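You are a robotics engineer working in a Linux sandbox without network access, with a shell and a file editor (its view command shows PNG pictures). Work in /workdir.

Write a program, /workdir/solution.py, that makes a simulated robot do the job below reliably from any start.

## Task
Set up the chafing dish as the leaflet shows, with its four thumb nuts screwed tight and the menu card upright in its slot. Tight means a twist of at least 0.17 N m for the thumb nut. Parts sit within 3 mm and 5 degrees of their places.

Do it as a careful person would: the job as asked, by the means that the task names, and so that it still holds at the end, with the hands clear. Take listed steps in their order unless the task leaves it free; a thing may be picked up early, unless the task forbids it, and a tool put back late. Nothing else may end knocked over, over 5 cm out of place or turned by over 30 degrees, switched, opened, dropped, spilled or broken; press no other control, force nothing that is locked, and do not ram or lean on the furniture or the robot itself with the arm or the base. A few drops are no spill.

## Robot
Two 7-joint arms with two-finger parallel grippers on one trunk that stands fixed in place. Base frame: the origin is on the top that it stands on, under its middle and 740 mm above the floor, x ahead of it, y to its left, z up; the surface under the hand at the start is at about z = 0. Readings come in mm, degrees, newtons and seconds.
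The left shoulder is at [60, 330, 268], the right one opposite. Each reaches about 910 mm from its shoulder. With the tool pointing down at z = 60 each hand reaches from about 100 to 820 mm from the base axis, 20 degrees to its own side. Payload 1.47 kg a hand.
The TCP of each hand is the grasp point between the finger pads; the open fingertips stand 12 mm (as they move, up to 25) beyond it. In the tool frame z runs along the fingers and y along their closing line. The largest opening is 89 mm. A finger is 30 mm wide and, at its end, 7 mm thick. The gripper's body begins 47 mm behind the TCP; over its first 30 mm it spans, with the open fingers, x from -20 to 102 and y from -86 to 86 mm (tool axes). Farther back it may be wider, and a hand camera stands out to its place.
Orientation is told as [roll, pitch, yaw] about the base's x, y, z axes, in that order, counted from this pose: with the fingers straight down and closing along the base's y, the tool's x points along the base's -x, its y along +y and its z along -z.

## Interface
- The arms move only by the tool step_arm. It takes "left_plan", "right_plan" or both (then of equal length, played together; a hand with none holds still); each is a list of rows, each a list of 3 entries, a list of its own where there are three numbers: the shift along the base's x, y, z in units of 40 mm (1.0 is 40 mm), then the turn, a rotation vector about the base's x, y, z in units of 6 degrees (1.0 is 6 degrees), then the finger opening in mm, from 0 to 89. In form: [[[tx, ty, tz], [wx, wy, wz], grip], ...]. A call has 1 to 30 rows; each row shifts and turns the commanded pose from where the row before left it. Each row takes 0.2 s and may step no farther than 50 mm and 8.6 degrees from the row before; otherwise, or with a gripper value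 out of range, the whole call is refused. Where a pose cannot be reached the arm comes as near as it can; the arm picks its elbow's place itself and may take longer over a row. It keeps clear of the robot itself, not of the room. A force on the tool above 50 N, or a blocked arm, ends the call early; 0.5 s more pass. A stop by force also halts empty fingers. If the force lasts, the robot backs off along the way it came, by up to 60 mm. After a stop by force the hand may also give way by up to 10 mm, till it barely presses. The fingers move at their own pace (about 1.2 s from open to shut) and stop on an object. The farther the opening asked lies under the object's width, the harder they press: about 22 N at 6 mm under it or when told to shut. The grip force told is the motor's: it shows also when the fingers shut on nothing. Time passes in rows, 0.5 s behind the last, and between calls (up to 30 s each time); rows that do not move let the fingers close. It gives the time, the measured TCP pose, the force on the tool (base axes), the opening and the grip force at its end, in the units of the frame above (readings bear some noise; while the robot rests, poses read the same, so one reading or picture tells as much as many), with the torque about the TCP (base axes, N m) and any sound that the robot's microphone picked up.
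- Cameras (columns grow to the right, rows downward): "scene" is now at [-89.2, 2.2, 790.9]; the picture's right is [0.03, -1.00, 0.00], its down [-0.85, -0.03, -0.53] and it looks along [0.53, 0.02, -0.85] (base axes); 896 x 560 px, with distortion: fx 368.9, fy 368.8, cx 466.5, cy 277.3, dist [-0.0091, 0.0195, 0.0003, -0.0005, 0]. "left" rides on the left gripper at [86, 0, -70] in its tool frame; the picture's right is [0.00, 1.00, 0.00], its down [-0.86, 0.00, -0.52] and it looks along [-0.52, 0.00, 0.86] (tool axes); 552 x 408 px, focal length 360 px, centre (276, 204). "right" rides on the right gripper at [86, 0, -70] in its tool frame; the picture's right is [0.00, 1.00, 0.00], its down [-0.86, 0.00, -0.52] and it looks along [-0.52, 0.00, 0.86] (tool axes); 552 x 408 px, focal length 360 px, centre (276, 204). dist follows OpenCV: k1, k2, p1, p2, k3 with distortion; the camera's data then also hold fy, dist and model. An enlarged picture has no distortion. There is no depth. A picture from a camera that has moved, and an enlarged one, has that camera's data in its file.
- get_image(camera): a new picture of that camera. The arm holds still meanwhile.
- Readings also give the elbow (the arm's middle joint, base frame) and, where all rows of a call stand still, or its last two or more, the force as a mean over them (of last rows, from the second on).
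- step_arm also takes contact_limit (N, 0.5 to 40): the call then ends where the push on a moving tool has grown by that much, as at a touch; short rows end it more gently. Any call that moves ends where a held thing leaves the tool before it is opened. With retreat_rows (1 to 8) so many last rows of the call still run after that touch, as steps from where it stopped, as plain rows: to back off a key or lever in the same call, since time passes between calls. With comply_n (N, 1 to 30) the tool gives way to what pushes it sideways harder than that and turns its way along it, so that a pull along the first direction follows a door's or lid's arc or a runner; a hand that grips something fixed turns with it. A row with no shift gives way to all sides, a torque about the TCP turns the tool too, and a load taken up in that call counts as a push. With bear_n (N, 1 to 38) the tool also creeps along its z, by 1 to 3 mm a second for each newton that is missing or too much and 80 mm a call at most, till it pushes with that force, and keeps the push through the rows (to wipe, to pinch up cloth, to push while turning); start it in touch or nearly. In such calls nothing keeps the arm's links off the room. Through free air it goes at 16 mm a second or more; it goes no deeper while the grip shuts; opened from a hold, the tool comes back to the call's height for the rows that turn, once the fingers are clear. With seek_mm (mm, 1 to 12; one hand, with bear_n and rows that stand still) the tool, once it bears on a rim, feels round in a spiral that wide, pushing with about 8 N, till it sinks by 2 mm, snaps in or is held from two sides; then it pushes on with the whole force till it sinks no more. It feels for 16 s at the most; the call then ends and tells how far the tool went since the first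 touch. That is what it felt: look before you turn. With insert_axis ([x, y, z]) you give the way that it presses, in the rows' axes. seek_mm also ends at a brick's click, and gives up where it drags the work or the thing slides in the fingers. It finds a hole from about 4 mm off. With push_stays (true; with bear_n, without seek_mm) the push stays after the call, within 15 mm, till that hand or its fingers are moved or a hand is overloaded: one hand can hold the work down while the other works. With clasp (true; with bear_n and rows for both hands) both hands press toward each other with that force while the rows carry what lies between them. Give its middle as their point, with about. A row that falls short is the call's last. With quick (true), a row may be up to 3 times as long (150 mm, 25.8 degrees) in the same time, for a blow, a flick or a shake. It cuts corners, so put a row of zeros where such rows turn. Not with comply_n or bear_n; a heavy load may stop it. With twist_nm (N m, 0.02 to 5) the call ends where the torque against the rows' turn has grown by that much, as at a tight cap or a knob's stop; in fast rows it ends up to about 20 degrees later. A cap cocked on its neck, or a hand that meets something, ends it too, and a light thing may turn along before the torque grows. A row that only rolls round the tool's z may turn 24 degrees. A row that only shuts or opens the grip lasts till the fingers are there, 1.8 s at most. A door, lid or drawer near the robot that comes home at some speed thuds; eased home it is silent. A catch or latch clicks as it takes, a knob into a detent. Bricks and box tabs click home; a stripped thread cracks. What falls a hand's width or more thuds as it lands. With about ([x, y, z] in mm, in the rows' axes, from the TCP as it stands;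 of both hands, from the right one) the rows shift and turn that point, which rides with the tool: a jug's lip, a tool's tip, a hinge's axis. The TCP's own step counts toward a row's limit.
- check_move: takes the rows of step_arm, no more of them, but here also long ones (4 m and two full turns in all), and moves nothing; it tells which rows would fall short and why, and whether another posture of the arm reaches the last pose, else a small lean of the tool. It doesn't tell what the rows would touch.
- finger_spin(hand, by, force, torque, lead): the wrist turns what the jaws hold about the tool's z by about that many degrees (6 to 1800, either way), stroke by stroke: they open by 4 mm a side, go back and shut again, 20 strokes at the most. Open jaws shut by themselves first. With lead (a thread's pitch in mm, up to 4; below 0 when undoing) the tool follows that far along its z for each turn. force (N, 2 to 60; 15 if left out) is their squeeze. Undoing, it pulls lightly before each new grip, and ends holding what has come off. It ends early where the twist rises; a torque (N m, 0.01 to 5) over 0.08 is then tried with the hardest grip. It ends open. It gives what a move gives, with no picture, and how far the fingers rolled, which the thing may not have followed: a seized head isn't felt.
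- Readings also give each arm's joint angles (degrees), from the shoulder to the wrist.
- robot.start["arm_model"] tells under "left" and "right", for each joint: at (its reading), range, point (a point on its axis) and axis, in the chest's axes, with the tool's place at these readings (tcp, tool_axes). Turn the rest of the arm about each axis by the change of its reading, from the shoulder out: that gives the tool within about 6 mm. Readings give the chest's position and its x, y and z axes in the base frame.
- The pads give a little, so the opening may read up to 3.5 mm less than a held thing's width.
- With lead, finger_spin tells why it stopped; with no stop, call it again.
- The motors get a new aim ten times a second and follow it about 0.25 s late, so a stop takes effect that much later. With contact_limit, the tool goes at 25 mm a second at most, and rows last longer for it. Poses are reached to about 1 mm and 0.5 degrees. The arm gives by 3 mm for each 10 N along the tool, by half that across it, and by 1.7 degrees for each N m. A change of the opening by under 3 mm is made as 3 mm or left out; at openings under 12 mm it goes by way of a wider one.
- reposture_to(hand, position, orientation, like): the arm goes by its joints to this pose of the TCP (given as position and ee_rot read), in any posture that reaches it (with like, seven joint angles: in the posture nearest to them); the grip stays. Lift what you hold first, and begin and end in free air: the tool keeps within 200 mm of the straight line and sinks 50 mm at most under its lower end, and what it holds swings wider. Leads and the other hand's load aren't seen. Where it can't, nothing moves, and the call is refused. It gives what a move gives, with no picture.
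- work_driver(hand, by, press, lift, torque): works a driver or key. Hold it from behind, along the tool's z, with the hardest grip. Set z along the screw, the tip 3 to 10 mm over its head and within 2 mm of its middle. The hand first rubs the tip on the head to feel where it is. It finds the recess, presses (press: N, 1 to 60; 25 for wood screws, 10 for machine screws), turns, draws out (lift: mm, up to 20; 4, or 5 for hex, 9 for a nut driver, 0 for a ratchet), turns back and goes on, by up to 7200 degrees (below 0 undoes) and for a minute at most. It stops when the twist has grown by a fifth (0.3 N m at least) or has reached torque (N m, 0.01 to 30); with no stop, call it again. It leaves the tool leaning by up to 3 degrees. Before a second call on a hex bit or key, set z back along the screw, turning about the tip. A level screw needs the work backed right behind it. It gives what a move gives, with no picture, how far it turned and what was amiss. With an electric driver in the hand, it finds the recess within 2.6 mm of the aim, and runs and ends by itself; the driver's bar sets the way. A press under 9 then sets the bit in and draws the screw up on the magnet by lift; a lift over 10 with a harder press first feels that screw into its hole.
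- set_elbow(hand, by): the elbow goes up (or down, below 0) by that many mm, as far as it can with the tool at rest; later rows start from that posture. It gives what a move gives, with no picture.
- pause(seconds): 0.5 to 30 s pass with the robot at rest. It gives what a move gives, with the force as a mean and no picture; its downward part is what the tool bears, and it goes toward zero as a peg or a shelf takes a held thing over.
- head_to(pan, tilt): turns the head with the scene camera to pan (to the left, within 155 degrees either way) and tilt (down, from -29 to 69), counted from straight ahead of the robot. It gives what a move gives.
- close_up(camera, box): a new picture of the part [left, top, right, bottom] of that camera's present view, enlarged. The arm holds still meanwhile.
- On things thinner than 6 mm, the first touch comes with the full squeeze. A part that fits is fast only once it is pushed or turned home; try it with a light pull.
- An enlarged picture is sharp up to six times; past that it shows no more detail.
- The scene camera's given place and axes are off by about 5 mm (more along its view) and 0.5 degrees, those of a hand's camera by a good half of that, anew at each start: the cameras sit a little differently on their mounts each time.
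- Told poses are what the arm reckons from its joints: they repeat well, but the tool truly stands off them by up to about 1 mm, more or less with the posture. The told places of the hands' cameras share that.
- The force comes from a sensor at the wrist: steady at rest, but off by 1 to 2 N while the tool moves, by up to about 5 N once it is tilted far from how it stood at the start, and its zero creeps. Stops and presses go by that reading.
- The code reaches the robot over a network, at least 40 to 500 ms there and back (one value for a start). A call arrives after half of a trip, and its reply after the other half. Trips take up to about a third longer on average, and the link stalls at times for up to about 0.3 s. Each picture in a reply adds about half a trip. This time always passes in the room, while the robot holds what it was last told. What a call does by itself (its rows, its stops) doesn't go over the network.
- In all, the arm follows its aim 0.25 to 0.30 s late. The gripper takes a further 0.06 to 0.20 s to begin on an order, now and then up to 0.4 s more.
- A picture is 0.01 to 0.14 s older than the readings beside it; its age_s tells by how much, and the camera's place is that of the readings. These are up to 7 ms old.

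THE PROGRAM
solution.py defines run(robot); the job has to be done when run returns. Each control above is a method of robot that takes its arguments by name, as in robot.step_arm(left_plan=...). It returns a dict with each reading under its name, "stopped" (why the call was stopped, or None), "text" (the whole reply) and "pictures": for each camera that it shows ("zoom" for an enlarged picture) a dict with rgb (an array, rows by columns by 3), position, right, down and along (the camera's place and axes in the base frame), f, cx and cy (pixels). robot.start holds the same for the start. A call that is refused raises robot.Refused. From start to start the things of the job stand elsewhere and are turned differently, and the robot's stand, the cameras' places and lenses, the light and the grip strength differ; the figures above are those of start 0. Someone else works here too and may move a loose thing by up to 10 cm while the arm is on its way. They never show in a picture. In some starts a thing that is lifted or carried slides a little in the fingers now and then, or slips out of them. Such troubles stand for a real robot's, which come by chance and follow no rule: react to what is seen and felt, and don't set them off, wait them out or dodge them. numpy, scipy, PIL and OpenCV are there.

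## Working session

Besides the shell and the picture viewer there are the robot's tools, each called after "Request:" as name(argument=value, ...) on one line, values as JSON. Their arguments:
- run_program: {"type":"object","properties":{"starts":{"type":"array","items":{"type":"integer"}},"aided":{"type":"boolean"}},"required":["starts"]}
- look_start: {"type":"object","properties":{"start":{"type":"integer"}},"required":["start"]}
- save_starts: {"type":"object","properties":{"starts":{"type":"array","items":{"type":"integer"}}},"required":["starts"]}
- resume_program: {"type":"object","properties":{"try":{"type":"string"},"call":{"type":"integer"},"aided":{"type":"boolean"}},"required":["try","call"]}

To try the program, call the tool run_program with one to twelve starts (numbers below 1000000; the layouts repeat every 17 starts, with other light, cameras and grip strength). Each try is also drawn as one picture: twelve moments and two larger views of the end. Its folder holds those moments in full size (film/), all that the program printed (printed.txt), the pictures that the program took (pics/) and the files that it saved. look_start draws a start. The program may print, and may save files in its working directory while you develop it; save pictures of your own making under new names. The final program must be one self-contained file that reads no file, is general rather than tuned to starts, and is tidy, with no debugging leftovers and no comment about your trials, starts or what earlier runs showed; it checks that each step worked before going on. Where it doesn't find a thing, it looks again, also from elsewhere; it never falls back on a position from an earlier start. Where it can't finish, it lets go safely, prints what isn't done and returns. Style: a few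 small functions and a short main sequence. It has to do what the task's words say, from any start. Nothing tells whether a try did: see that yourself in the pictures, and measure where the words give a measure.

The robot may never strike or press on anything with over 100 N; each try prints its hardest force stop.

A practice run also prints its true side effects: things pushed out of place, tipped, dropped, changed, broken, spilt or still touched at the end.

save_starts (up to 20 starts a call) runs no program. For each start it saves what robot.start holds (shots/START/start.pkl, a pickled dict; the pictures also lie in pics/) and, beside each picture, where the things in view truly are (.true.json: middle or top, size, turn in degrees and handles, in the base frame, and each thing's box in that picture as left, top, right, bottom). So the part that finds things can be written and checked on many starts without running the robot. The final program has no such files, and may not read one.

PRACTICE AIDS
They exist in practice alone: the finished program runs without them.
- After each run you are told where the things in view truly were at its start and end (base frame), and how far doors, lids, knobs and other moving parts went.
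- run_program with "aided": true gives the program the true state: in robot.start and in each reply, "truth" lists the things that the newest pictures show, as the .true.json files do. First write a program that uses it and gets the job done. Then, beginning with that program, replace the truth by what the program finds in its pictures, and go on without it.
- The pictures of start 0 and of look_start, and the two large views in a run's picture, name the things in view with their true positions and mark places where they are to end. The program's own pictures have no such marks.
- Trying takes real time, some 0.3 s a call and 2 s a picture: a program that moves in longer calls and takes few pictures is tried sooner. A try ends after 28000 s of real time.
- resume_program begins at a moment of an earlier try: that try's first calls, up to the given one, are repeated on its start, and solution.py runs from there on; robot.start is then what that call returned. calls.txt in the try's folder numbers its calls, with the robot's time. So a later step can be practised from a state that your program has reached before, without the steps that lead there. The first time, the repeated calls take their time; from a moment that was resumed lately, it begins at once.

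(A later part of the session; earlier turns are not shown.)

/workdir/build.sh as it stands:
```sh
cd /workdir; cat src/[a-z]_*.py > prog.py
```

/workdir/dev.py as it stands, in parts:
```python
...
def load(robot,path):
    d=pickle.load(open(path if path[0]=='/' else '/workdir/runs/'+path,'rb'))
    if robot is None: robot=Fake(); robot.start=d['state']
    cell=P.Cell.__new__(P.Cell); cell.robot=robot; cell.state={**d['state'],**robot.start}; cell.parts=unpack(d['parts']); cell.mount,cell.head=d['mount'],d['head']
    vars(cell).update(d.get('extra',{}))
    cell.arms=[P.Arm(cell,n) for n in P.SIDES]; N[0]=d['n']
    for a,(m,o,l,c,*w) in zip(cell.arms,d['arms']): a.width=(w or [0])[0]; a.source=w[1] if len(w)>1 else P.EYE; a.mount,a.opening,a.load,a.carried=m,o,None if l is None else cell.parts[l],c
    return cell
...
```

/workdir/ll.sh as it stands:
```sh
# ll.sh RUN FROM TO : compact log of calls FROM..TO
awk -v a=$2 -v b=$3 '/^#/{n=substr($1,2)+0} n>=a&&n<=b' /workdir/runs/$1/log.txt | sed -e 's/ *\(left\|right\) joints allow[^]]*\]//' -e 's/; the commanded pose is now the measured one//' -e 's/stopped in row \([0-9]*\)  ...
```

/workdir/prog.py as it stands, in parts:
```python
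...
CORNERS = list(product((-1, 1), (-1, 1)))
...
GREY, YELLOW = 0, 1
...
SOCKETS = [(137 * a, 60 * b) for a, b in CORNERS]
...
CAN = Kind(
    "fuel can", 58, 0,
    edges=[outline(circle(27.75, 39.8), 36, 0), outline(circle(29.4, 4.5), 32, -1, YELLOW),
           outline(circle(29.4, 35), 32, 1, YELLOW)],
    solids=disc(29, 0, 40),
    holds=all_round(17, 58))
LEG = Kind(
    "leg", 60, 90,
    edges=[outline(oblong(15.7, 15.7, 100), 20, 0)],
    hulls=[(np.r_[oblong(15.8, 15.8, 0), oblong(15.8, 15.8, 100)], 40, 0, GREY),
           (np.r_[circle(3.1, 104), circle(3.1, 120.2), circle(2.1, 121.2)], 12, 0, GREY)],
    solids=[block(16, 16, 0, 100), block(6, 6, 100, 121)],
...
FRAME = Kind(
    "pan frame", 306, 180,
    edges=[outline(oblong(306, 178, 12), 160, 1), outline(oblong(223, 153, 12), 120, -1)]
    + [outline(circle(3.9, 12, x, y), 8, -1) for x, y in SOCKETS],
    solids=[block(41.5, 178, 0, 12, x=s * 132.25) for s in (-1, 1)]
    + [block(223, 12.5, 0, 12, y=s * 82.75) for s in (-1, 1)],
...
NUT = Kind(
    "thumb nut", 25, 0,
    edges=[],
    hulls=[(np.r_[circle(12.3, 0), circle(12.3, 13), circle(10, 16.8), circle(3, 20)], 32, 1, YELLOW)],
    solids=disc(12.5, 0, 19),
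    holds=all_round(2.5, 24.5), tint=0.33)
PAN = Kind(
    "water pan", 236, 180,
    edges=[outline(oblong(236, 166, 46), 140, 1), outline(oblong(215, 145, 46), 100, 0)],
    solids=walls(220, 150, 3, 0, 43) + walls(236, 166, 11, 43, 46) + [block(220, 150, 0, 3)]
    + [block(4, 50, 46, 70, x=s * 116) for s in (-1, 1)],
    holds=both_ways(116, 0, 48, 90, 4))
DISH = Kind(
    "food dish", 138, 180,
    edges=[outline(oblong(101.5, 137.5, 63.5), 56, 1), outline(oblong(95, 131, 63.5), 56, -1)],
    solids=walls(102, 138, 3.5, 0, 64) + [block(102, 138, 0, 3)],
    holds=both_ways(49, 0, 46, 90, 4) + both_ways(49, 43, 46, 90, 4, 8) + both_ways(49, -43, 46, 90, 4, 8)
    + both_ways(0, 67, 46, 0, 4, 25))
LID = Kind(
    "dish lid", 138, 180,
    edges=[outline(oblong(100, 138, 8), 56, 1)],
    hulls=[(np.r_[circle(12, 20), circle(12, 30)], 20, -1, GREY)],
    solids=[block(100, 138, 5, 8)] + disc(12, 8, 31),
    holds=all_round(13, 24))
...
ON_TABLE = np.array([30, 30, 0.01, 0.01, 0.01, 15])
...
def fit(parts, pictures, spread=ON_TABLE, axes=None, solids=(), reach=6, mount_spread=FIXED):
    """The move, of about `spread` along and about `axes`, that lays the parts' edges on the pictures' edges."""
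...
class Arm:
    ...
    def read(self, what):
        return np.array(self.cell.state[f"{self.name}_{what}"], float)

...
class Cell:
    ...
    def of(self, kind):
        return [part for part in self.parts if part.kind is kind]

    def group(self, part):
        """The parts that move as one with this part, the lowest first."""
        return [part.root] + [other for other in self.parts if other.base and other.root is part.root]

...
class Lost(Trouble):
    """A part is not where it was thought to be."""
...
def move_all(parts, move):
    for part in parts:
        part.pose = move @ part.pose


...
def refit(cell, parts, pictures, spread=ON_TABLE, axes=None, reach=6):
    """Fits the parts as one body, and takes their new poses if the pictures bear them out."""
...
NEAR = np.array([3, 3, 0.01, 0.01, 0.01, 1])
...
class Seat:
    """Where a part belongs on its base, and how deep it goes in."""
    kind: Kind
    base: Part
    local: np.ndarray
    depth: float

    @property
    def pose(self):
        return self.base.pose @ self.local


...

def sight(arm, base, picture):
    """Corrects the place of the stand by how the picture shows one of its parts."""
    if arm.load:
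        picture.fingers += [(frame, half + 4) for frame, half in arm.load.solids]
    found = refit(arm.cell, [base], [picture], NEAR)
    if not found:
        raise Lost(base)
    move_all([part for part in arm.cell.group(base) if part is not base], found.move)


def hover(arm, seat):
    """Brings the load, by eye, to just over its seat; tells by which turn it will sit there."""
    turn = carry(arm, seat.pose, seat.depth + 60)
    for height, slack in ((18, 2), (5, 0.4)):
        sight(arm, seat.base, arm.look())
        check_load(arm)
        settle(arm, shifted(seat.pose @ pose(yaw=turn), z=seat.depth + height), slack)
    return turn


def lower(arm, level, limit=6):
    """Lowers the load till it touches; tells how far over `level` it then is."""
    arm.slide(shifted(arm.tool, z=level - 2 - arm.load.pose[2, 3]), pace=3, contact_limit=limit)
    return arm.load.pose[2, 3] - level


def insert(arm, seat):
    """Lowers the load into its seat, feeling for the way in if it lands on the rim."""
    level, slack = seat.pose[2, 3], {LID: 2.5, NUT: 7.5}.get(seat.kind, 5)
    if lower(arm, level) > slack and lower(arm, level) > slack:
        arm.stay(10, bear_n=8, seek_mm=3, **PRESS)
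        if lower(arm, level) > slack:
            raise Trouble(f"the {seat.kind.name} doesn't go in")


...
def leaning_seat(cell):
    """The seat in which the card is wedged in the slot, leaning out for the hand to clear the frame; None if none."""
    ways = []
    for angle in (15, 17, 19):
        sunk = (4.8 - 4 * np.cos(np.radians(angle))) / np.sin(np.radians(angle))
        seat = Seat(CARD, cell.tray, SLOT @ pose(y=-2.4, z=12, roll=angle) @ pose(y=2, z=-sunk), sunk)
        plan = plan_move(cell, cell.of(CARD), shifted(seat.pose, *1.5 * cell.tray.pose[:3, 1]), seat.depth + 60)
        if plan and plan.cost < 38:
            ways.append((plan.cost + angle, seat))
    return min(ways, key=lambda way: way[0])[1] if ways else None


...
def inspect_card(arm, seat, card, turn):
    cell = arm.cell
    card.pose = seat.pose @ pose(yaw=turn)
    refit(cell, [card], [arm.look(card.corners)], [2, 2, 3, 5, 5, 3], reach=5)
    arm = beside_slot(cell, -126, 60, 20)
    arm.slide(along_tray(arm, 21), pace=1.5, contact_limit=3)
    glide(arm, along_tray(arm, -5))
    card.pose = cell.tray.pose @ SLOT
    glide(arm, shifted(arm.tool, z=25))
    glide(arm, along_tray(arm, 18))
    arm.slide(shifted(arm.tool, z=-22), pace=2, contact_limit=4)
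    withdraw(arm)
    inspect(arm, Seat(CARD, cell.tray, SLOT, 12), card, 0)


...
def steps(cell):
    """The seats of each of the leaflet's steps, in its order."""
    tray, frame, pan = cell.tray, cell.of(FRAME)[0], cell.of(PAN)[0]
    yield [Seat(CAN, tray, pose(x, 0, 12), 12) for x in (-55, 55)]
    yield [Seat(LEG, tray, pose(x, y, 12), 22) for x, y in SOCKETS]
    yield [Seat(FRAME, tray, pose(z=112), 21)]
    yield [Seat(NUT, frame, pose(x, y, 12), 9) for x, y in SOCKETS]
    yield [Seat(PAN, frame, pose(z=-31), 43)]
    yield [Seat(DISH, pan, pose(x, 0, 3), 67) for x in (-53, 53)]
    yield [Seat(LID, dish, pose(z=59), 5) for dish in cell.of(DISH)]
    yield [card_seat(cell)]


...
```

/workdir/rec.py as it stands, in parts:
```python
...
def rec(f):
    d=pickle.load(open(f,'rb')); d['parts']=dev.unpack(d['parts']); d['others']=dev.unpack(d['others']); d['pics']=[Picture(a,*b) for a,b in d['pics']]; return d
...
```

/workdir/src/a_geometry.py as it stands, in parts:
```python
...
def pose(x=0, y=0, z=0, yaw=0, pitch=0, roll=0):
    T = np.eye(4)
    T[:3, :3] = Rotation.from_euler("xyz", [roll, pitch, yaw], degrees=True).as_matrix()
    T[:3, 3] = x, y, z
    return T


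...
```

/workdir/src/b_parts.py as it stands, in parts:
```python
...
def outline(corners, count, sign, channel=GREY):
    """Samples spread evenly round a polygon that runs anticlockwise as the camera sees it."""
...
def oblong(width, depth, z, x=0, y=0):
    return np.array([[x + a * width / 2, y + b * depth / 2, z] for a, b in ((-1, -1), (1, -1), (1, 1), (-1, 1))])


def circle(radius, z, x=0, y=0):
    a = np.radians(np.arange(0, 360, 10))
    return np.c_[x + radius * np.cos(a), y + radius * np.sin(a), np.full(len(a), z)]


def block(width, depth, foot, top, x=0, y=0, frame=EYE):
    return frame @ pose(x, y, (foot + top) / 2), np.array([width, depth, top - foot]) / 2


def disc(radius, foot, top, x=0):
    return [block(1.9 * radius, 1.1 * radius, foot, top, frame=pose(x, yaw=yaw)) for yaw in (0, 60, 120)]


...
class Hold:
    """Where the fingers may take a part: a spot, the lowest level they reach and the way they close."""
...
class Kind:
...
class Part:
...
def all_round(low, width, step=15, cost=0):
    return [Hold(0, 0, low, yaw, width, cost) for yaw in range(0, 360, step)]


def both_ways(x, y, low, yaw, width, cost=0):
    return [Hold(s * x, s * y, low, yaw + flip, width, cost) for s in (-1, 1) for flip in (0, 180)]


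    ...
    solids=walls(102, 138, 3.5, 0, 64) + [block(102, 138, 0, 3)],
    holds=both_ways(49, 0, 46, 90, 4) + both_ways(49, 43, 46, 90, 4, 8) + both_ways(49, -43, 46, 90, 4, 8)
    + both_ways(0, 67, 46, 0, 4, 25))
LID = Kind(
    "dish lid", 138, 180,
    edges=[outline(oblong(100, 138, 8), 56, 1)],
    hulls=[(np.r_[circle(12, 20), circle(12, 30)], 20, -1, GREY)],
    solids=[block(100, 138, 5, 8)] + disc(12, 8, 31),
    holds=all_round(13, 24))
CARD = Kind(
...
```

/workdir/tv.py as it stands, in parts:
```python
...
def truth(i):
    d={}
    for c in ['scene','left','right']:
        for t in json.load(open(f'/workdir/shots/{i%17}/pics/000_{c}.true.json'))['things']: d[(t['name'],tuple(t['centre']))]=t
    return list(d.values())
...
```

```bash
cd /workdir && W=230 sh ll.sh 022_start9 207 400 | head -130
```

```text
#208 pic scene
== SAVED dish at call 208
== PLAN food dish right 2 [-49 0 46 270] tilt 0 [ 60. -17. 0. 144. -0. 53. -78.] 0.1
#209 rep right [60 -17 0 144 0 53 -78]  -> t324.6 [241.8 -18.7 170.5] [0.2 0.1 -42.6] F [-0.3 0.1 -0.1] gap 50.2 0.0
#210 r=1x[0 0 0 0 0 0] g70  -> t325.8 [241.8 -19.2 170.4] [0.1 0.0 -42.6] F [-0.2 0.2 0.0] gap 69.9 0.0
#211 pic right
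 fit food dish 1 OK q0.81 n105 (276.2 17.8 0.0|-0.0 -0.0 47.4) d [1.34 0.88 0. ] [-0. -0. -0.05] err[1.2 0.8 0. ] yaw0.4 tilt0
#212 r=4x[ 1.3 1. -71.8 -0.1 0.1 -0. ] g18  -> t327.6 [243.2 -18.2 99.1] [-0.2 0.0 -42.6] F [-0.4 0.2 0.2] gap 17.5 0.1
#213 pic right
 fit food dish 1 OK q0.57 n69 (276.7 17.9 0.0|-0.0 -0.0 47.5) d [0.5 0.08 0. ] [ 0. -0. 0.13] err[1.7 0.9 0. ] yaw0.5 tilt0
#214 r=2x[ 0.4 -0. -28.5 0.1 -0.1 0.1] g18 contact_limit=6  -> t329.6 [243.4 -18.9 69.7] [-0.2 0.0 -42.6] F [0.0 0.1 0.3] gap 17.5 0.0
#215 r=1x[0 0 0 0 0 0] g0  -> t331.1 [243.4 -18.7 70.5] [0.3 0.0 -42.6] F [0.1 -1.0 1.7] gap 4.2 26.0
#216 pic right
 fit food dish 1 OK q0.62 n49 (276.9 17.8 -0.0|0.0 0.0 47.4) d [ 0.16 -0.15 -0.01] [-0.01 0.01 -0.12] err[ 0.9 0.8 -0. ] yaw0.4 tilt0
#217 r=3x[ 0. 0. 35. 0. 0. 0.] g0  -> t332.8 [243.8 -18.9 104.8] [-0.1 -0.1 -42.6] F [0.3 0.2 -3.7] gap 4.2 26.2
#218 rep right [58 -31 1 149 0 62 -78]  -> t334.2 [218.5 -64.5 205.2] [-0.2 -0.3 -42.7] F [0.2 0.2 -3.3] gap 4.2 26.5
#219 rep right [26 6 0 101 0 73 -13]  -> t336.4 [519.1 -111.0 281.1] [0.0 0.3 -140.9] F [-0.3 0.3 -3.2] gap 4.2 26.4
#220 pic right
 fit water pan 1 OK q0.63 n105 (517.0 -107.0 81.0|0.0 -0.0 -51.4) d [ 0.11 1.25 -0. ] [ 0. -0. -0.33] err[-0. 1. -0.] yaw0.6 tilt0
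#221 pic right
 load food dish OK q0.74 n51 (549.4 -149.4 210.4|-0.9 0.5 -51.3) d [-0.96 -0.53 0.12] [-0.64 1.04 -0.36] err[ 0. -1.3 0.4] yaw-0.3 tilt2
#222 r=3x[ -0.6 0.8 -41.9 0.2 -1. -0.1] g0 contact_limit=8  -> t339.2 [518.5 -109.7 239.7] [0.6 0.8 -141.4] F [-0.1 0.1 -2.8] gap 4.2 26.2
#223 pic right
 fit water pan 1 OK q0.69 n114 (516.9 -106.8 81.0|0.0 0.0 -51.4) d [-0.09 0.17 0. ] [0. 0. 0.03] err[-0.1 1.2 -0. ] yaw0.6 tilt0
#224 pic right
 load food dish OK q0.79 n50 (550.0 -147.2 169.0|0.4 0.5 -51.6) d [ 0.57 1.33 -0.55] [ 1.03 -0.23 0.18] err[ 0. -0.6 1. ] yaw-0.6 tilt2
#225 r=1x[ -0.2 -0.3 -13.5 -0.7 -0. 0.2] g0 contact_limit=8  -> t340.9 [518.3 -109.9 225.9] [1.2 0.5 -140.9] F [0.1 0.0 -2.8] gap 4.2 26.6
#226 r=1x[-0.2 -0.1 0. 0. 0. 0. ] g0  -> t341.8 [517.9 -109.9 226.0] [1.2 0.5 -140.9] F [-0.2 0.1 -3.2] gap 4.2 26.0
#227 r=25x[ 0. 0. -73.8 0. 0. 0. ] g0 contact_limit=6  -> t347.7 [518.1 -110.1 155.2] [1.4 0.3 -140.9] F [-0.1 0.4 -1.3] gap 4.2 26.5 STOP25 touch; the commanded pose now lies on the row's line as far along as the tool got
#228 r=1x[0 0 0 0 0 0] g13  -> t348.8 [518.0 -110.1 155.3] [1.4 0.4 -140.9] F [0.0 0.1 0.0] gap 12.9 0.0
#229 r=4x[-0.4 0.5 25. 0. 0. 0. ] g13  -> t350.3 [517.4 -109.1 179.5] [1.4 0.4 -140.9] F [0.3 0.2 0.0] gap 12.9 0.1
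#230 r=4x[-1.2 1.4 75. 0. 0. 0. ] g50  -> t351.8 [516.5 -108.4 254.6] [1.4 0.4 -140.9] F [0.0 0.0 -0.1] gap 50.2 0.2
#231 pic right
 fit water pan 1 OK q0.67 n117 (517.1 -107.2 81.0|0.0 0.0 -51.5) d [ 0.2 -0.34 -0. ] [ 0. -0. -0.12] err[ 0.1 0.8 -0. ] yaw0.5 tilt0
 fit food dish 1 OK q0.62 n104 (550.1 -148.2 84.5|-0.1 -0.1 -50.8) d [0.07 0.47 0.49] [-0.14 0.07 0.74] err[ 0.1 -0.1 -0.5] yaw0.2 tilt0
== DONE food dish call 231 t 351.8
== PLAN food dish left 32 [49 -43 46 90] tilt 12 [ 66. -25. 0. 148. 4. 68. 16.] 0.9
#232 rep right [26 -16 -45 105 -11 85 0]  -> t354.7 [440.8 -524.6 370.0] [-0.6 1.5 162.8] F [-0.5 0.2 0.2] gap 50.2 0.1
#233 rep left [66 -25 0 148 4 68 16]  -> t357.3 [161.4 69.2 173.0] [-0.1 -11.9 132.2] F [0.6 -0.1 0.7] gap 50.2 0.1
#234 l=1x[0 0 0 0 0 0] g70  -> t358.6 [161.3 69.6 173.1] [-0.1 -12.0 132.2] F [0.6 -0.2 0.7] gap 69.9 0.0
#235 pic left
 fit food dish 1 OK q0.62 n107 (95.6 69.6 0.0|0.0 0.0 42.5) d [ 1.37 -0.33 0. ] [0. 0. 0.37] err[ 0.6 -0.4 0. ] yaw0.5 tilt0
#236 l=4x[ 0.9 -0. -72. -0.1 0.1 0.3] g18  -> t360.9 [162.4 69.5 101.4] [0.1 -12.1 132.6] F [0.6 -0.2 1.0] gap 17.5 0.1
#237 pic left
 fit food dish 1 OK q0.68 n75 (94.5 68.5 0.0|0.0 0.0 41.6) d [-1.15 -1.08 0. ] [-0. 0. -0.95] err[-0.5 -1.5 0. ] yaw-0.4 tilt0
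#238 l=2x[ -1.4 -2.1 -28.3 -0. -0.1 -1.1] g18 contact_limit=6  -> t362.9 [160.5 67.1 72.6] [0.1 -12.1 131.6] F [0.5 -0.4 0.6] gap 17.5 0.0
#239 l=1x[0 0 0 0 0 0] g0  -> t365.2 [160.5 67.3 73.1] [0.5 -12.1 131.4] F [2.7 0.0 2.4] gap 4.2 26.5
#240 pic left
 fit food dish 1 OK q0.65 n52 (93.5 68.9 0.1|-0.0 0.1 41.5) d [-1.01 0.38 0.06] [-0.05 0.05 -0.07] err[-0.5 -0.1 0.1] yaw-0.5 tilt0
#241 l=3x[ 0. 0. 35. 0. 0. 0.] g0  -> t366.7 [160.1 67.2 108.4] [-0.2 -11.8 131.6] F [0.7 0.0 -2.6] gap 4.2 25.7
#242 rep left [32 15 0 89 12 80 68]  -> t369.0 [489.1 2.2 284.3] [-0.1 -12.4 -141.3] F [0.5 -0.2 -2.4] gap 4.2 26.2
#243 pic left
 fit water pan 1 OK q0.94 n68 (517.1 -107.3 81.0|0.0 -0.0 -52.1) d [ 0. -0.12 -0. ] [-0. -0. -0.59] err[ 0.1 0.7 -0. ] yaw-0.1 tilt0
#244 pic left
 load food dish OK q0.67 n46 (486.2 -58.6 209.4|-3.9 -3.6 129.8) d [ 2.78 5.71 -1.64] [ 5.06 -1.33 0.97] err[1.8 2.5 3.2] yaw0.8 tilt4
#245 l=3x[ 1.3 -0.4 -46.3 -5.3 0.8 -1.8] g0 contact_limit=8  -> t372.1 [489.9 1.4 237.4] [4.3 -15.8 -144.5] F [1.1 -0.1 -2.5] gap 4.2 26.2
#246 pic left
 fit water pan 1 OK q0.95 n60 (517.0 -107.4 81.0|0.0 -0.0 -52.0) d [-0.1 -0.11 -0. ] [-0. -0. 0.11] err[-0. 0.6 -0. ] yaw0.0 tilt0
#247 pic left
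 load food dish OK q0.67 n49 (482.7 -66.4 168.3|0.5 0.2 126.8) d [-1.73 -0.27 -0.24] [-0.27 0.93 -0.8 ] err[0.9 1.9 3.3] yaw0.8 tilt1
#248 l=1x[ -0.1 0.3 -11.8 0.5 -0.3 1.2] g0 contact_limit=8  -> t373.9 [489.8 2.0 225.6] [4.1 -15.5 -143.3] F [0.7 -0.2 -2.4] gap 4.2 26.9
#249 l=25x[ 0. 0. -74.1 0. 0. 0. ] g0 contact_limit=6  -> t379.6 [489.6 1.7 158.7] [4.1 -15.7 -143.3] F [0.8 -0.1 -1.6] gap 4.2 25.9 STOP25 touch; the commanded pose now lies on the row's line as far along as the tool got
#250 l=3x[ 0. 0. -7.4 0. 0. 0. ] g0 contact_limit=6  -> t380.9 [489.6 1.8 158.7] [4.1 -15.7 -143.3] F [0.8 -0.1 -1.5] gap 4.2 26.8 STOP3 touch; the commanded pose now lies on the row's line as far along as the tool got
#251 l=10x[0 0 0 0 0 0] g0 bear_n=8 seek_mm=3 insert_axis=[0 0 -1]  -> t398.2 [493.1 1.2 158.6] [4.0 -15.5 -142.5] F [1.0 2.2 4.9] gap 4.2 26.2 the left tool went since the first touch: [2.9 -0.3 -0.2]
#252 l=3x[ 0. 0. -7.1 0. 0. 0. ] g0 contact_limit=6  -> t399.4 [492.4 0.6 158.8] [4.1 -15.5 -142.7] F [0.7 0.2 -1.5] gap 4.2 26.4 STOP3 touch; the commanded pose now lies on the row's line as far along as the tool got
== PRINT the food dish doesn't go in
#253 l=6x[0 0 0 0 0 0] g0  -> t401.3 [491.2 0.0 158.9] [4.0 -15.4 -143.1] F [0.4 -0.3 -2.9] gap 4.2 26.6
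#254 l=3x[-2.1 2.7 49.9 0. 0. 0. ] g0  -> t402.6 [489.8 2.8 208.3] [4.0 -15.4 -143.1] F [0.6 -0.3 -2.9] gap 4.2 26.3
#255 pic left
 load food dish OK q0.74 n51 (483.7 -64.3 138.8|0.6 -0.5 127.9) d [-0.72 0.2 0.16] [ 0.03 0.69 -0.22] err[1.1 1.6 3.8] yaw-0.1 tilt1
== PRINT the food dish can't be set down as it is held
#256 l=6x[0 0 0 0 0 0] g0  -> t404.7 [489.7 2.5 208.3] [4.0 -15.4 -143.1] F [0.6 -0.3 -2.8] gap 4.2 25.5
#257 l=3x[-2.1 2.7 49.9 0. 0. 0. ] g0  -> t406.1 [487.1 5.6 257.8] [4.0 -15.4 -143.1] F [0.3 -0.1 -2.9] gap 4.2 26.5
#258 pic left
 load food dish OK q0.76 n56 (482.3 -62.6 187.1|-0.0 1.1 127.6) d [ 1.37 -1.02 -1.28] [-0.88 -1.49 -0.25] err[0.9 0.9 2. ] yaw-0.4 tilt1
#259 rep left [31 13 0 92 16 78 65]  -> t407.4 [485.0 6.6 282.4] [2.8 -15.3 -142.3] F [0.5 -0.2 -2.8] gap 4.2 26.1
#260 pic left
 fit water pan 1 OK q0.96 n68 (517.7 -107.7 81.0|0.0 -0.0 -52.1) d [ 0.77 -0.27 -0. ] [-0. -0. -0.13] err[ 0.7 0.3 -0. ] yaw-0.1 tilt0
#261 pic left
 load food dish OK q0.69 n49 (480.7 -60.9 210.3|-0.2 0.3 128.5) d [ 0.73 -0.48 -0.22] [-0.24 -0.32 0.43] err[1.5 1.2 1.3] yaw0.5 tilt0
#262 l=3x[ 5.8 -5.2 -41.2 0.1 0.4 -0.7] g0 contact_limit=8  -> t410.3 [491.5 1.3 240.7] [2.6 -15.9 -142.8] F [0.2 -0.1 -2.8] gap 4.2 26.0
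#263 pic left
 fit water pan 1 OK q0.94 n60 (517.5 -107.3 81.0|0.0 -0.0 -52.0) d [-0.27 0.33 -0. ] [-0. -0. 0.15] err[ 0.5 0.7 -0. ] yaw0.0 tilt0
#264 pic left
 load food dish OK q0.75 n57 (485.4 -66.3 168.7|0.3 0.3 127.4) d [-0.42 0.05 -0.2 ] [-0.11 -0.16 -0.54] err[1.4 0.9 1.7] yaw-0.6 tilt0
#265 l=1x[ -1.3 0.3 -12.2 0.4 -0. 0.6] g0 contact_limit=8  -> t411.9 [489.9 1.3 228.8] [2.1 -15.3 -142.1] F [0.7 -0.3 -2.7] gap 4.2 25.9
#266 l=25x[ 0. 0. -73.9 0. 0. 0. ] g0 contact_limit=6  -> t417.9 [490.2 1.2 158.7] [2.3 -15.5 -142.2] F [0.5 0.5 -1.6] gap 4.2 26.3 STOP25 touch; the commanded pose now lies on the row's line as far along as the tool got
#267 l=1x[0 0 0 0 0 0] g13  -> t418.9 [490.5 1.2 159.0] [2.3 -15.5 -142.2] F [1.1 -0.1 0.6] gap 12.9 0.0
#268 l=4x[-0.6 0.8 25. 0. 0. 0. ] g13  -> t420.4 [489.4 2.5 183.0] [2.3 -15.5 -142.2] F [0.4 -0.1 0.2] gap 12.9 0.1
#269 l=4x[-1.8 2.3 74.9 0. 0. 0. ] g50  -> t421.9 [487.6 5.1 258.2] [2.3 -15.5 -142.1] F [0.3 0.3 0.1] gap 50.2 0.1
#270 pic left
 fit water pan 1 OK q0.91 n87 (517.3 -107.6 81.0|0.0 -0.0 -51.7) d [-0.15 -0.3 0. ] [-0. -0. 0.33] err[ 0.3 0.4 -0. ] yaw0.3 tilt0
 fit food dish 1 OK q0.81 n108 (484.7 -67.6 84.9|0.2 0.2 128.1) d [ 0.21 -1.57 0.96] [-0.31 -0.01 -0.27] err[ 0.6 -0.4 -0.1] yaw0.1 tilt0
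== DONE food dish call 270 t 421.9
#271 rep left [26 -16 -45 105 -11 85 0]  -> t425.1 [442.4 522.2 370.1] [0.1 1.4 -162.9] F [0.2 -0.2 0.4] gap 50.2 0.1
#272 pic scene
== SAVED lid at call 272
== PLAN dish lid right 1 [0 0 13 270] tilt 0 [ 73. 24. 0. 101. -0. 55. -54.] 0.9
#273 rep right [73 24 0 101 0 55 -54]  -> t428.5 [224.5 213.2 137.7] [0.0 0.0 -52.7] F [-0.6 0.6 0.1] gap 50.2 0.0
#274 r=1x[0 0 0 0 0 0] g70  -> t430.0 [224.9 212.2 138.2] [0.0 0.1 -52.8] F [-0.1 0.1 0.0] gap 69.9 0.1
#275 pic right
 fit dish lid 1 OK q0.81 n76 (225.8 211.8 0.0|-0.0 -0.0 36.9) d [ 1.27 -0.97 0. ] [ 0. -0. -0.37] err[ 0.8 -0.2 2. ] yaw-0.1 tilt0
#276 r=4x[ 0.9 -0.4 -72.3 -0.1 -0.1 -0.3] g38  -> t431.7 [226.0 212.1 65.3] [0.0 0.1 -52.8] F [-0.2 0.1 0.1] gap 38.0 0.0
#277 pic right
 fit dish lid 1 OK q0.60 n60 (225.9 211.4 0.0|-0.0 -0.0 36.4) d [ 0.07 -0.41 0. ] [ 0. -0. -0.55] err[ 0.9 -0.6 2. ] yaw-0.6 tilt0
#278 r=2x[ -0.1 -0.7 -27.4 -0.1 -0.1 -0.8] g38 contact_limit=6  -> t433.7 [226.0 211.5 38.4] [0.0 0.0 -53.8] F [-0.2 0.2 -0.3] gap 38.0 0.0
#279 r=1x[0 0 0 0 0 0] g0  -> t435.2 [225.9 211.7 38.5] [0.0 0.0 -53.8] F [-0.4 0.0 -0.5] gap 23.6 28.3
#280 pic right
 fit dish lid 1 OK q0.52 n58 (227.2 212.0 -0.0|-0.0 -0.1 36.8) d [ 1.38 0.65 -0. ] [ 0.04 -0.05 0.45] err[1.2 0. 2. ] yaw-0.2 tilt0
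#281 r=3x[ 0. 0. 35. 0. 0. 0.] g0  -> t436.9 [225.6 210.8 73.1] [-0.2 -0.3 -53.8] F [0.1 0.0 -1.3] gap 23.6 27.9
#282 rep right [71 17 2 104 -2 59 -52]  -> t438.0 [221.4 190.1 174.1] [0.1 -0.7 -53.8] F [0.3 0.3 -0.8] gap 23.6 28.1
#283 rep right [20 9 0 102 0 68 -18]  -> t440.7 [549.8 -146.9 246.0] [0.0 -0.2 -141.6] F [-0.1 0.2 -1.5] gap 23.6 28.4
#284 pic right
 fit food dish 1 OK q0.70 n26 (550.6 -149.4 84.0|0.0 -0.0 -51.4) d [ 0.36 -0.71 -0. ] [ 0. 0. -0.52] err[-0.4 -0.4 -1. ] yaw0.6 tilt0
#285 pic right
 load dish lid OK q0.81 n56 (550.1 -147.5 209.6|-0.6 1.1 -50.6) d [0.04 0.82 2.09] [0.66 1.07 0.37] err[ 0.5 -0.6 4.6] yaw0.4 tilt0
#286 r=3x[ -0.2 -1.6 -43.6 -0.5 -1.2 -0.8] g0 contact_limit=8  -> t443.6 [549.7 -148.7 202.9] [0.9 0.9 -142.5] F [-0.3 0.2 -1.4] gap 23.6 27.9
#287 pic right
 fit food dish 1 FAIL q0.00 n0 (550.6 -149.4 84.0|0.0 -0.0 -51.4) d [0. 0. 0.] [0. 0. 0.] err[-0.4 -0.4 -1. ] yaw0.6 tilt0
== PRINT the food dish is not where it should be
#288 r=6x[0 0 0 0 0 0] g0  -> t445.7 [549.7 -148.7 202.6] [0.9 0.9 -142.5] F [-0.3 0.3 -1.4] gap 23.6 27.2
#289 r=3x[-0.5 0.6 50. 0. 0. 0. ] g0  -> t447.0 [548.8 -148.0 252.9] [1.1 0.4 -142.5] F [0.1 0.1 -1.4] gap 23.6 27.4
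#290 pic right
 load dish lid OK q0.77 n57 (551.2 -148.0 216.9|2.3 -0.3 -51.8) d [1.38 0.96 0.4 ] [ 1.2 -2.08 -0.26] err[ 0.6 -0.3 4.9] yaw-0.8 tilt1
#291 pic scene
 detect burner tray [ 389. 649. -238. 22.] []
#292 rep left [25 31 0 79 15 72 80]  -> t452.1 [597.1 24.0 206.8] [0.0 -13.8 -120.0] F [0.5 -0.5 0.1] gap 50.2 0.0
#293 pic left
#294 rep left [26 -16 -45 105 -11 85 0]  -> t454.8 [441.8 522.8 370.5] [0.4 1.7 -162.7] F [0.4 -0.4 0.5] gap 50.2 0.1
 detect burner tray [ 389. 649. -238. 22.] []
```

```bash
cd /workdir && export OMP_NUM_THREADS=1; N=2 python hits.py 022_start9/o/0275 022_start9/o/0280 022_start9/o/0285 022_start9/o/0244; python - <<'E'
from tv import truth
for t in truth(9):
    if 'lid' in t['name'] or 'dish' in t['name'] or 'card' in t['name']: print({k:v for k,v in t.items() if k not in('box',)})
E
```

```text
022_start9/o/0275 q0.81 62/76 (225.8 211.8 0.0|-0.0 -0.0 36.9) [ 1.27 -0.97  0.  ] [ 0.   -0.   -0.37]
022_start9/o/0280 q0.52 30/57 (227.2 212.0 -0.0|-0.0 -0.1 36.8) [ 1.33  0.6  -0.  ] [ 0.06 -0.08  0.4 ]
022_start9/o/0285 q0.80 48/56 (550.1 -147.5 209.6|-0.6 1.1 -50.6) [0.03 0.81 2.08] [0.61 1.04 0.38]
022_start9/o/0244 q0.58 30/50 (488.0 -59.6 207.3|-5.6 -1.6 129.2) [ 4.59  4.73 -3.66] [ 4.55 -3.94  0.46]
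{'name': 'food dish', 'centre': [275.0, 17.0, 32.0], 'size': [102.0, 138.0, 64.0], 'yaw': -133.0, 'tilt': 0, 'foot_top_z': [0.0, 64.0]}
{'name': 'dish lid', 'centre': [388.0, 115.0, 16.0], 'size': [100.0, 138.0, 31.0], 'yaw': -135.0, 'tilt': 0, 'foot_top_z': [0.0, 31.0]}
{'name': 'food dish', 'centre': [95.0, 70.0, 32.0], 'size': [102.0, 138.0, 64.0], 'yaw': -138.0, 'tilt': 0, 'foot_top_z': [0.0, 64.0]}
{'name': 'dish lid', 'centre': [225.0, 212.0, 16.0], 'size': [100.0, 138.0, 31.0], 'yaw': -143.0, 'tilt': 0, 'foot_top_z': [0.0, 31.0]}
{'name': 'menu card', 'centre': [599.0, 127.0, 33.0], 'size': [70.0, 4.0, 55.0], 'yaw': 131.0, 'tilt': 0, 'foot_top_z': [5.0, 60.0]}
```

View /workdir/v/a.png

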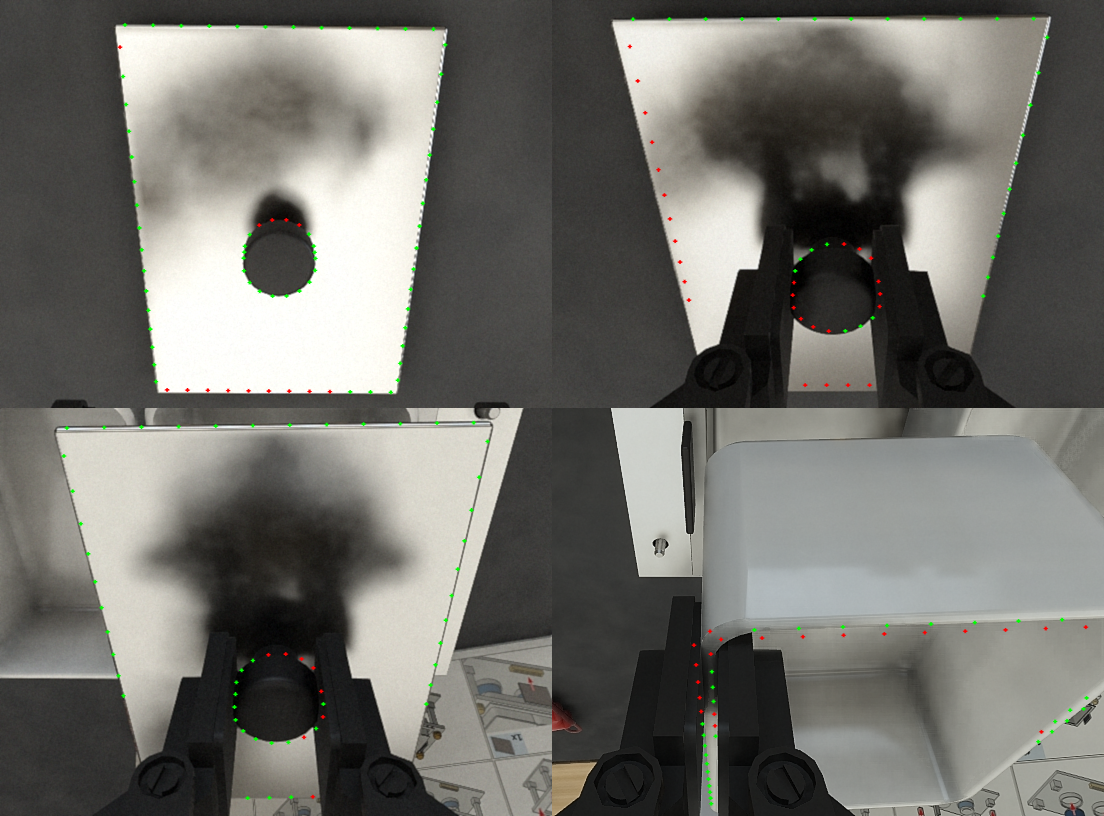

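```bash
cd /workdir && export OMP_NUM_THREADS=1; cat > t1.py <<'E'
from rec import *
D=[rec(glob.glob(f'runs/022_start9/o/{n}*.pkl')[0]) for n in('0275','0277','0280')]
pics=[d['pics'][0] for d in D]; T=D[1]['parts'][0].pose
for w,l in((100,138),(101,139)):
  for z in (8,9,10,11,12,13):
    k=Kind('l',138,180,[outline(oblong(w,l,z),80,1)],[block(1,1,0,1)])
    r=fit([Part(k,T)],pics,ON_TABLE,reach=4); print(w,l,z,round(r.quality,2),r.count,(r.move@T)[:2,3])
for z0,z1,rr in((20,30,12),(20,31,12),(22,31,12),(20,31,12.5),(11,31,12)):
    k=Kind('l',138,0,[],[block(1,1,0,1)],hulls=[(np.r_[circle(rr,z0),circle(rr,z1)],40,-1,GREY)])
    r=fit([Part(k,T)],pics[:2],ON_TABLE,reach=3); print(z0,z1,rr,round(r.quality,2),r.count,(r.move@T)[:2,3])
E
python t1.py
```

```text
100 138 8 0.55 191 [226.31 211.8 ]
100 138 9 0.73 191 [225.89 211.69]
100 138 10 0.94 191 [225.68 211.89]
100 138 11 0.92 190 [225.64 211.99]
100 138 12 0.62 191 [225.18 211.76]
100 138 13 0.53 191 [224.71 211.56]
101 139 8 0.81 191 [226.24 211.26]
101 139 9 0.87 192 [225.96 211.24]
101 139 10 0.76 191 [226.08 211.5 ]
101 139 11 0.55 191 [225.41 211.17]
101 139 12 0.54 190 [226.76 212.36]
101 139 13 0.54 190 [226.91 212.64]
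20 30 12 0.81 80 [225.93 211.33]
20 31 12 0.77 80 [225.29 212.11]
22 31 12 0.81 80 [225.42 212.01]
20 31 12.5 0.57 80 [225.56 212.97]
11 31 12 0.75 80 [225.27 212.19]
```

```bash
cd /workdir && cat > sub.py <<'E'
def sub(f,a,b):
    f=f if '.' in f else __import__('glob').glob(f'/workdir/src/{f}_*.py')[0]
    s=open(f).read(); assert s.count(a)==1,(f,a,s.count(a)); open(f,'w').write(s.replace(a,b))
def between(f,a,b,new):
    """replace from the start of a up to the start of b"""
    f=f if '.' in f else __import__('glob').glob(f'/workdir/src/{f}_*.py')[0]
    s=open(f).read(); assert s.count(a)==1,(f,a,s.count(a)); i=s.index(a); j=s.index(b,i+1) if b else len(s); open(f,'w').write(s[:i]+new+s[j:])
E
python - <<'E'
from sub import *
sub('b','''both_ways(49, 0, 46, 90, 4) + both_ways(49, 43, 46, 90, 4, 8) + both_ways(49, -43, 46, 90, 4, 8)
    + both_ways(0, 67, 46, 0, 4, 25))''','''both_ways(49, 0, 46, 90, 4) + [Hold(49 * a, 43 * b, 46, 90 * b, 4, 8) for a, b in CORNERS]
    + both_ways(0, 67, 46, 0, 4, 30))''')
sub('b','oblong(100, 138, 8), 56','oblong(100, 138, 10.5), 72')
sub('b','[block(100, 138, 5, 8)] + disc(12, 8, 31)','[block(100, 138, 8, 11), block(90, 126, 0, 8)] + disc(12, 11, 31)')
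sub('b','all_round(13, 24)','all_round(14, 24)')
sub('g','''    depth: float

''','''    depth: float
    slack: float                                    # a touch higher than this over the seat is on its rim

''')
sub('g','''    level, slack = seat.pose[2, 3], {LID: 2.5, NUT: 7.5}.get(seat.kind, 5)
''','''    level, slack = seat.pose[2, 3], seat.slack
''')
between('g','def sight(','def hover(','''def sight(arm, base, picture):
    """Corrects the place of the stand by how the picture shows this part of it, or one beneath."""
    if arm.load:
        picture.fingers += [(frame, half + 4) for frame, half in arm.load.solids]
    while not (found := refit(arm.cell, [base], [picture], NEAR)):
        if not base.base:
            raise Lost(base)
        base = base.base
    move_all([part for part in arm.cell.group(base) if part is not base], found.move)


''')
sub('g','z=level - 2 - arm','z=level - 4 - arm')
between('i','    yield [Seat(CAN','    yield [card_seat','''    yield [Seat(CAN, tray, pose(x, 0, 12), 12, 6) for x in (-55, 55)]
    yield [Seat(LEG, tray, pose(x, y, 12), 22, 5) for x, y in SOCKETS]
    yield [Seat(FRAME, tray, pose(z=112), 21, 7) ]
    yield [Seat(NUT, frame, pose(x, y, 12), 9, 7.5) for x, y in SOCKETS]
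    yield [Seat(PAN, frame, pose(z=-31), 43, 12)]
    yield [Seat(DISH, pan, pose(x, 0, 3), 67, 12) for x in (-53, 53)]
    yield [Seat(LID, dish, pose(z=56), 8, 3.5) for dish in cell.of(DISH)]
'''.replace('7) ]','7)]'))
sub('h','z=-sunk), sunk)','z=-sunk), sunk, 1)')
sub('h','SLOT, 12)','SLOT, 12, 2)')
E
sh build.sh; python -V
```

```text
Python 3.13.15
```

Request:
resume_program(try="022_start9", call=272, aided=true)

```text
start 9: the program ran to its end; ended at 536 s after 90 calls; force stops 0; side effects: none; picture: runs/023_start9/film.png
truly, at the start (base frame, mm): burner tray middle [528.0, -102.0, 17.0], turned 128.0 degrees; square leg middle [759.0, -58.0, 66.0], turned 131.0 degrees; square leg middle [726.0, -20.0, 66.0], turned 131.0 degrees; square leg middle [694.0, 17.0, 66.0], turned 131.0 degrees; square leg middle [661.0, 55.0, 66.0], turned 131.0 degrees; fuel can middle [438.0, 278.0, 21.0], turned 126.0 degrees; fuel can middle [298.0, 343.0, 21.0], turned 174.0 degrees; pan frame middle [890.0, -272.0, 6.0], turned 138.0 degrees; water pan middle [714.0, -397.0, 35.0], turned 138.0 degrees; food dish middle [275.0, 17.0, 32.0], turned -133.0 degrees; dish lid middle [388.0, 115.0, 16.0], turned -135.0 degrees; food dish middle [95.0, 70.0, 32.0], turned -138.0 degrees; dish lid middle [225.0, 212.0, 16.0], turned -143.0 degrees; menu card middle [599.0, 127.0, 33.0], turned 131.0 degrees; thumb nut middle [527.0, 188.0, 10.0], turned 146.0 degrees; thumb nut middle [487.0, 232.0, 10.0], turned 157.0 degrees
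truly, at the end (base frame, mm): burner tray middle [527.0, -102.0, 17.0], turned 128.0 degrees; square leg middle [386.0, -38.0, 73.0], turned -142.0 degrees; square leg middle [556.0, -253.0, 73.0], turned 38.0 degrees; square leg middle [481.0, 36.0, 73.0], turned 128.0 degrees; square leg middle [650.0, -179.0, 73.0], turned 128.0 degrees; fuel can middle [438.0, 278.0, 21.0], turned 126.0 degrees; fuel can middle [298.0, 343.0, 21.0], turned 174.0 degrees; pan frame middle [519.0, -108.0, 118.0], turned 128.0 degrees; water pan middle [517.0, -108.0, 116.0], turned -52.0 degrees; food dish middle [551.0, -149.0, 117.0], turned 128.0 degrees; dish lid middle [486.0, -65.0, 157.0], turned 128.0 degrees; food dish middle [484.0, -67.0, 117.0], turned -52.0 degrees; dish lid middle [551.0, -149.0, 157.0], turned 129.0 degrees; menu card middle [598.0, -45.0, 40.0], turned 128.0 degrees; thumb nut middle [527.0, 188.0, 10.0], turned 146.0 degrees; thumb nut middle [487.0, 232.0, 10.0], turned 157.0 degrees
```

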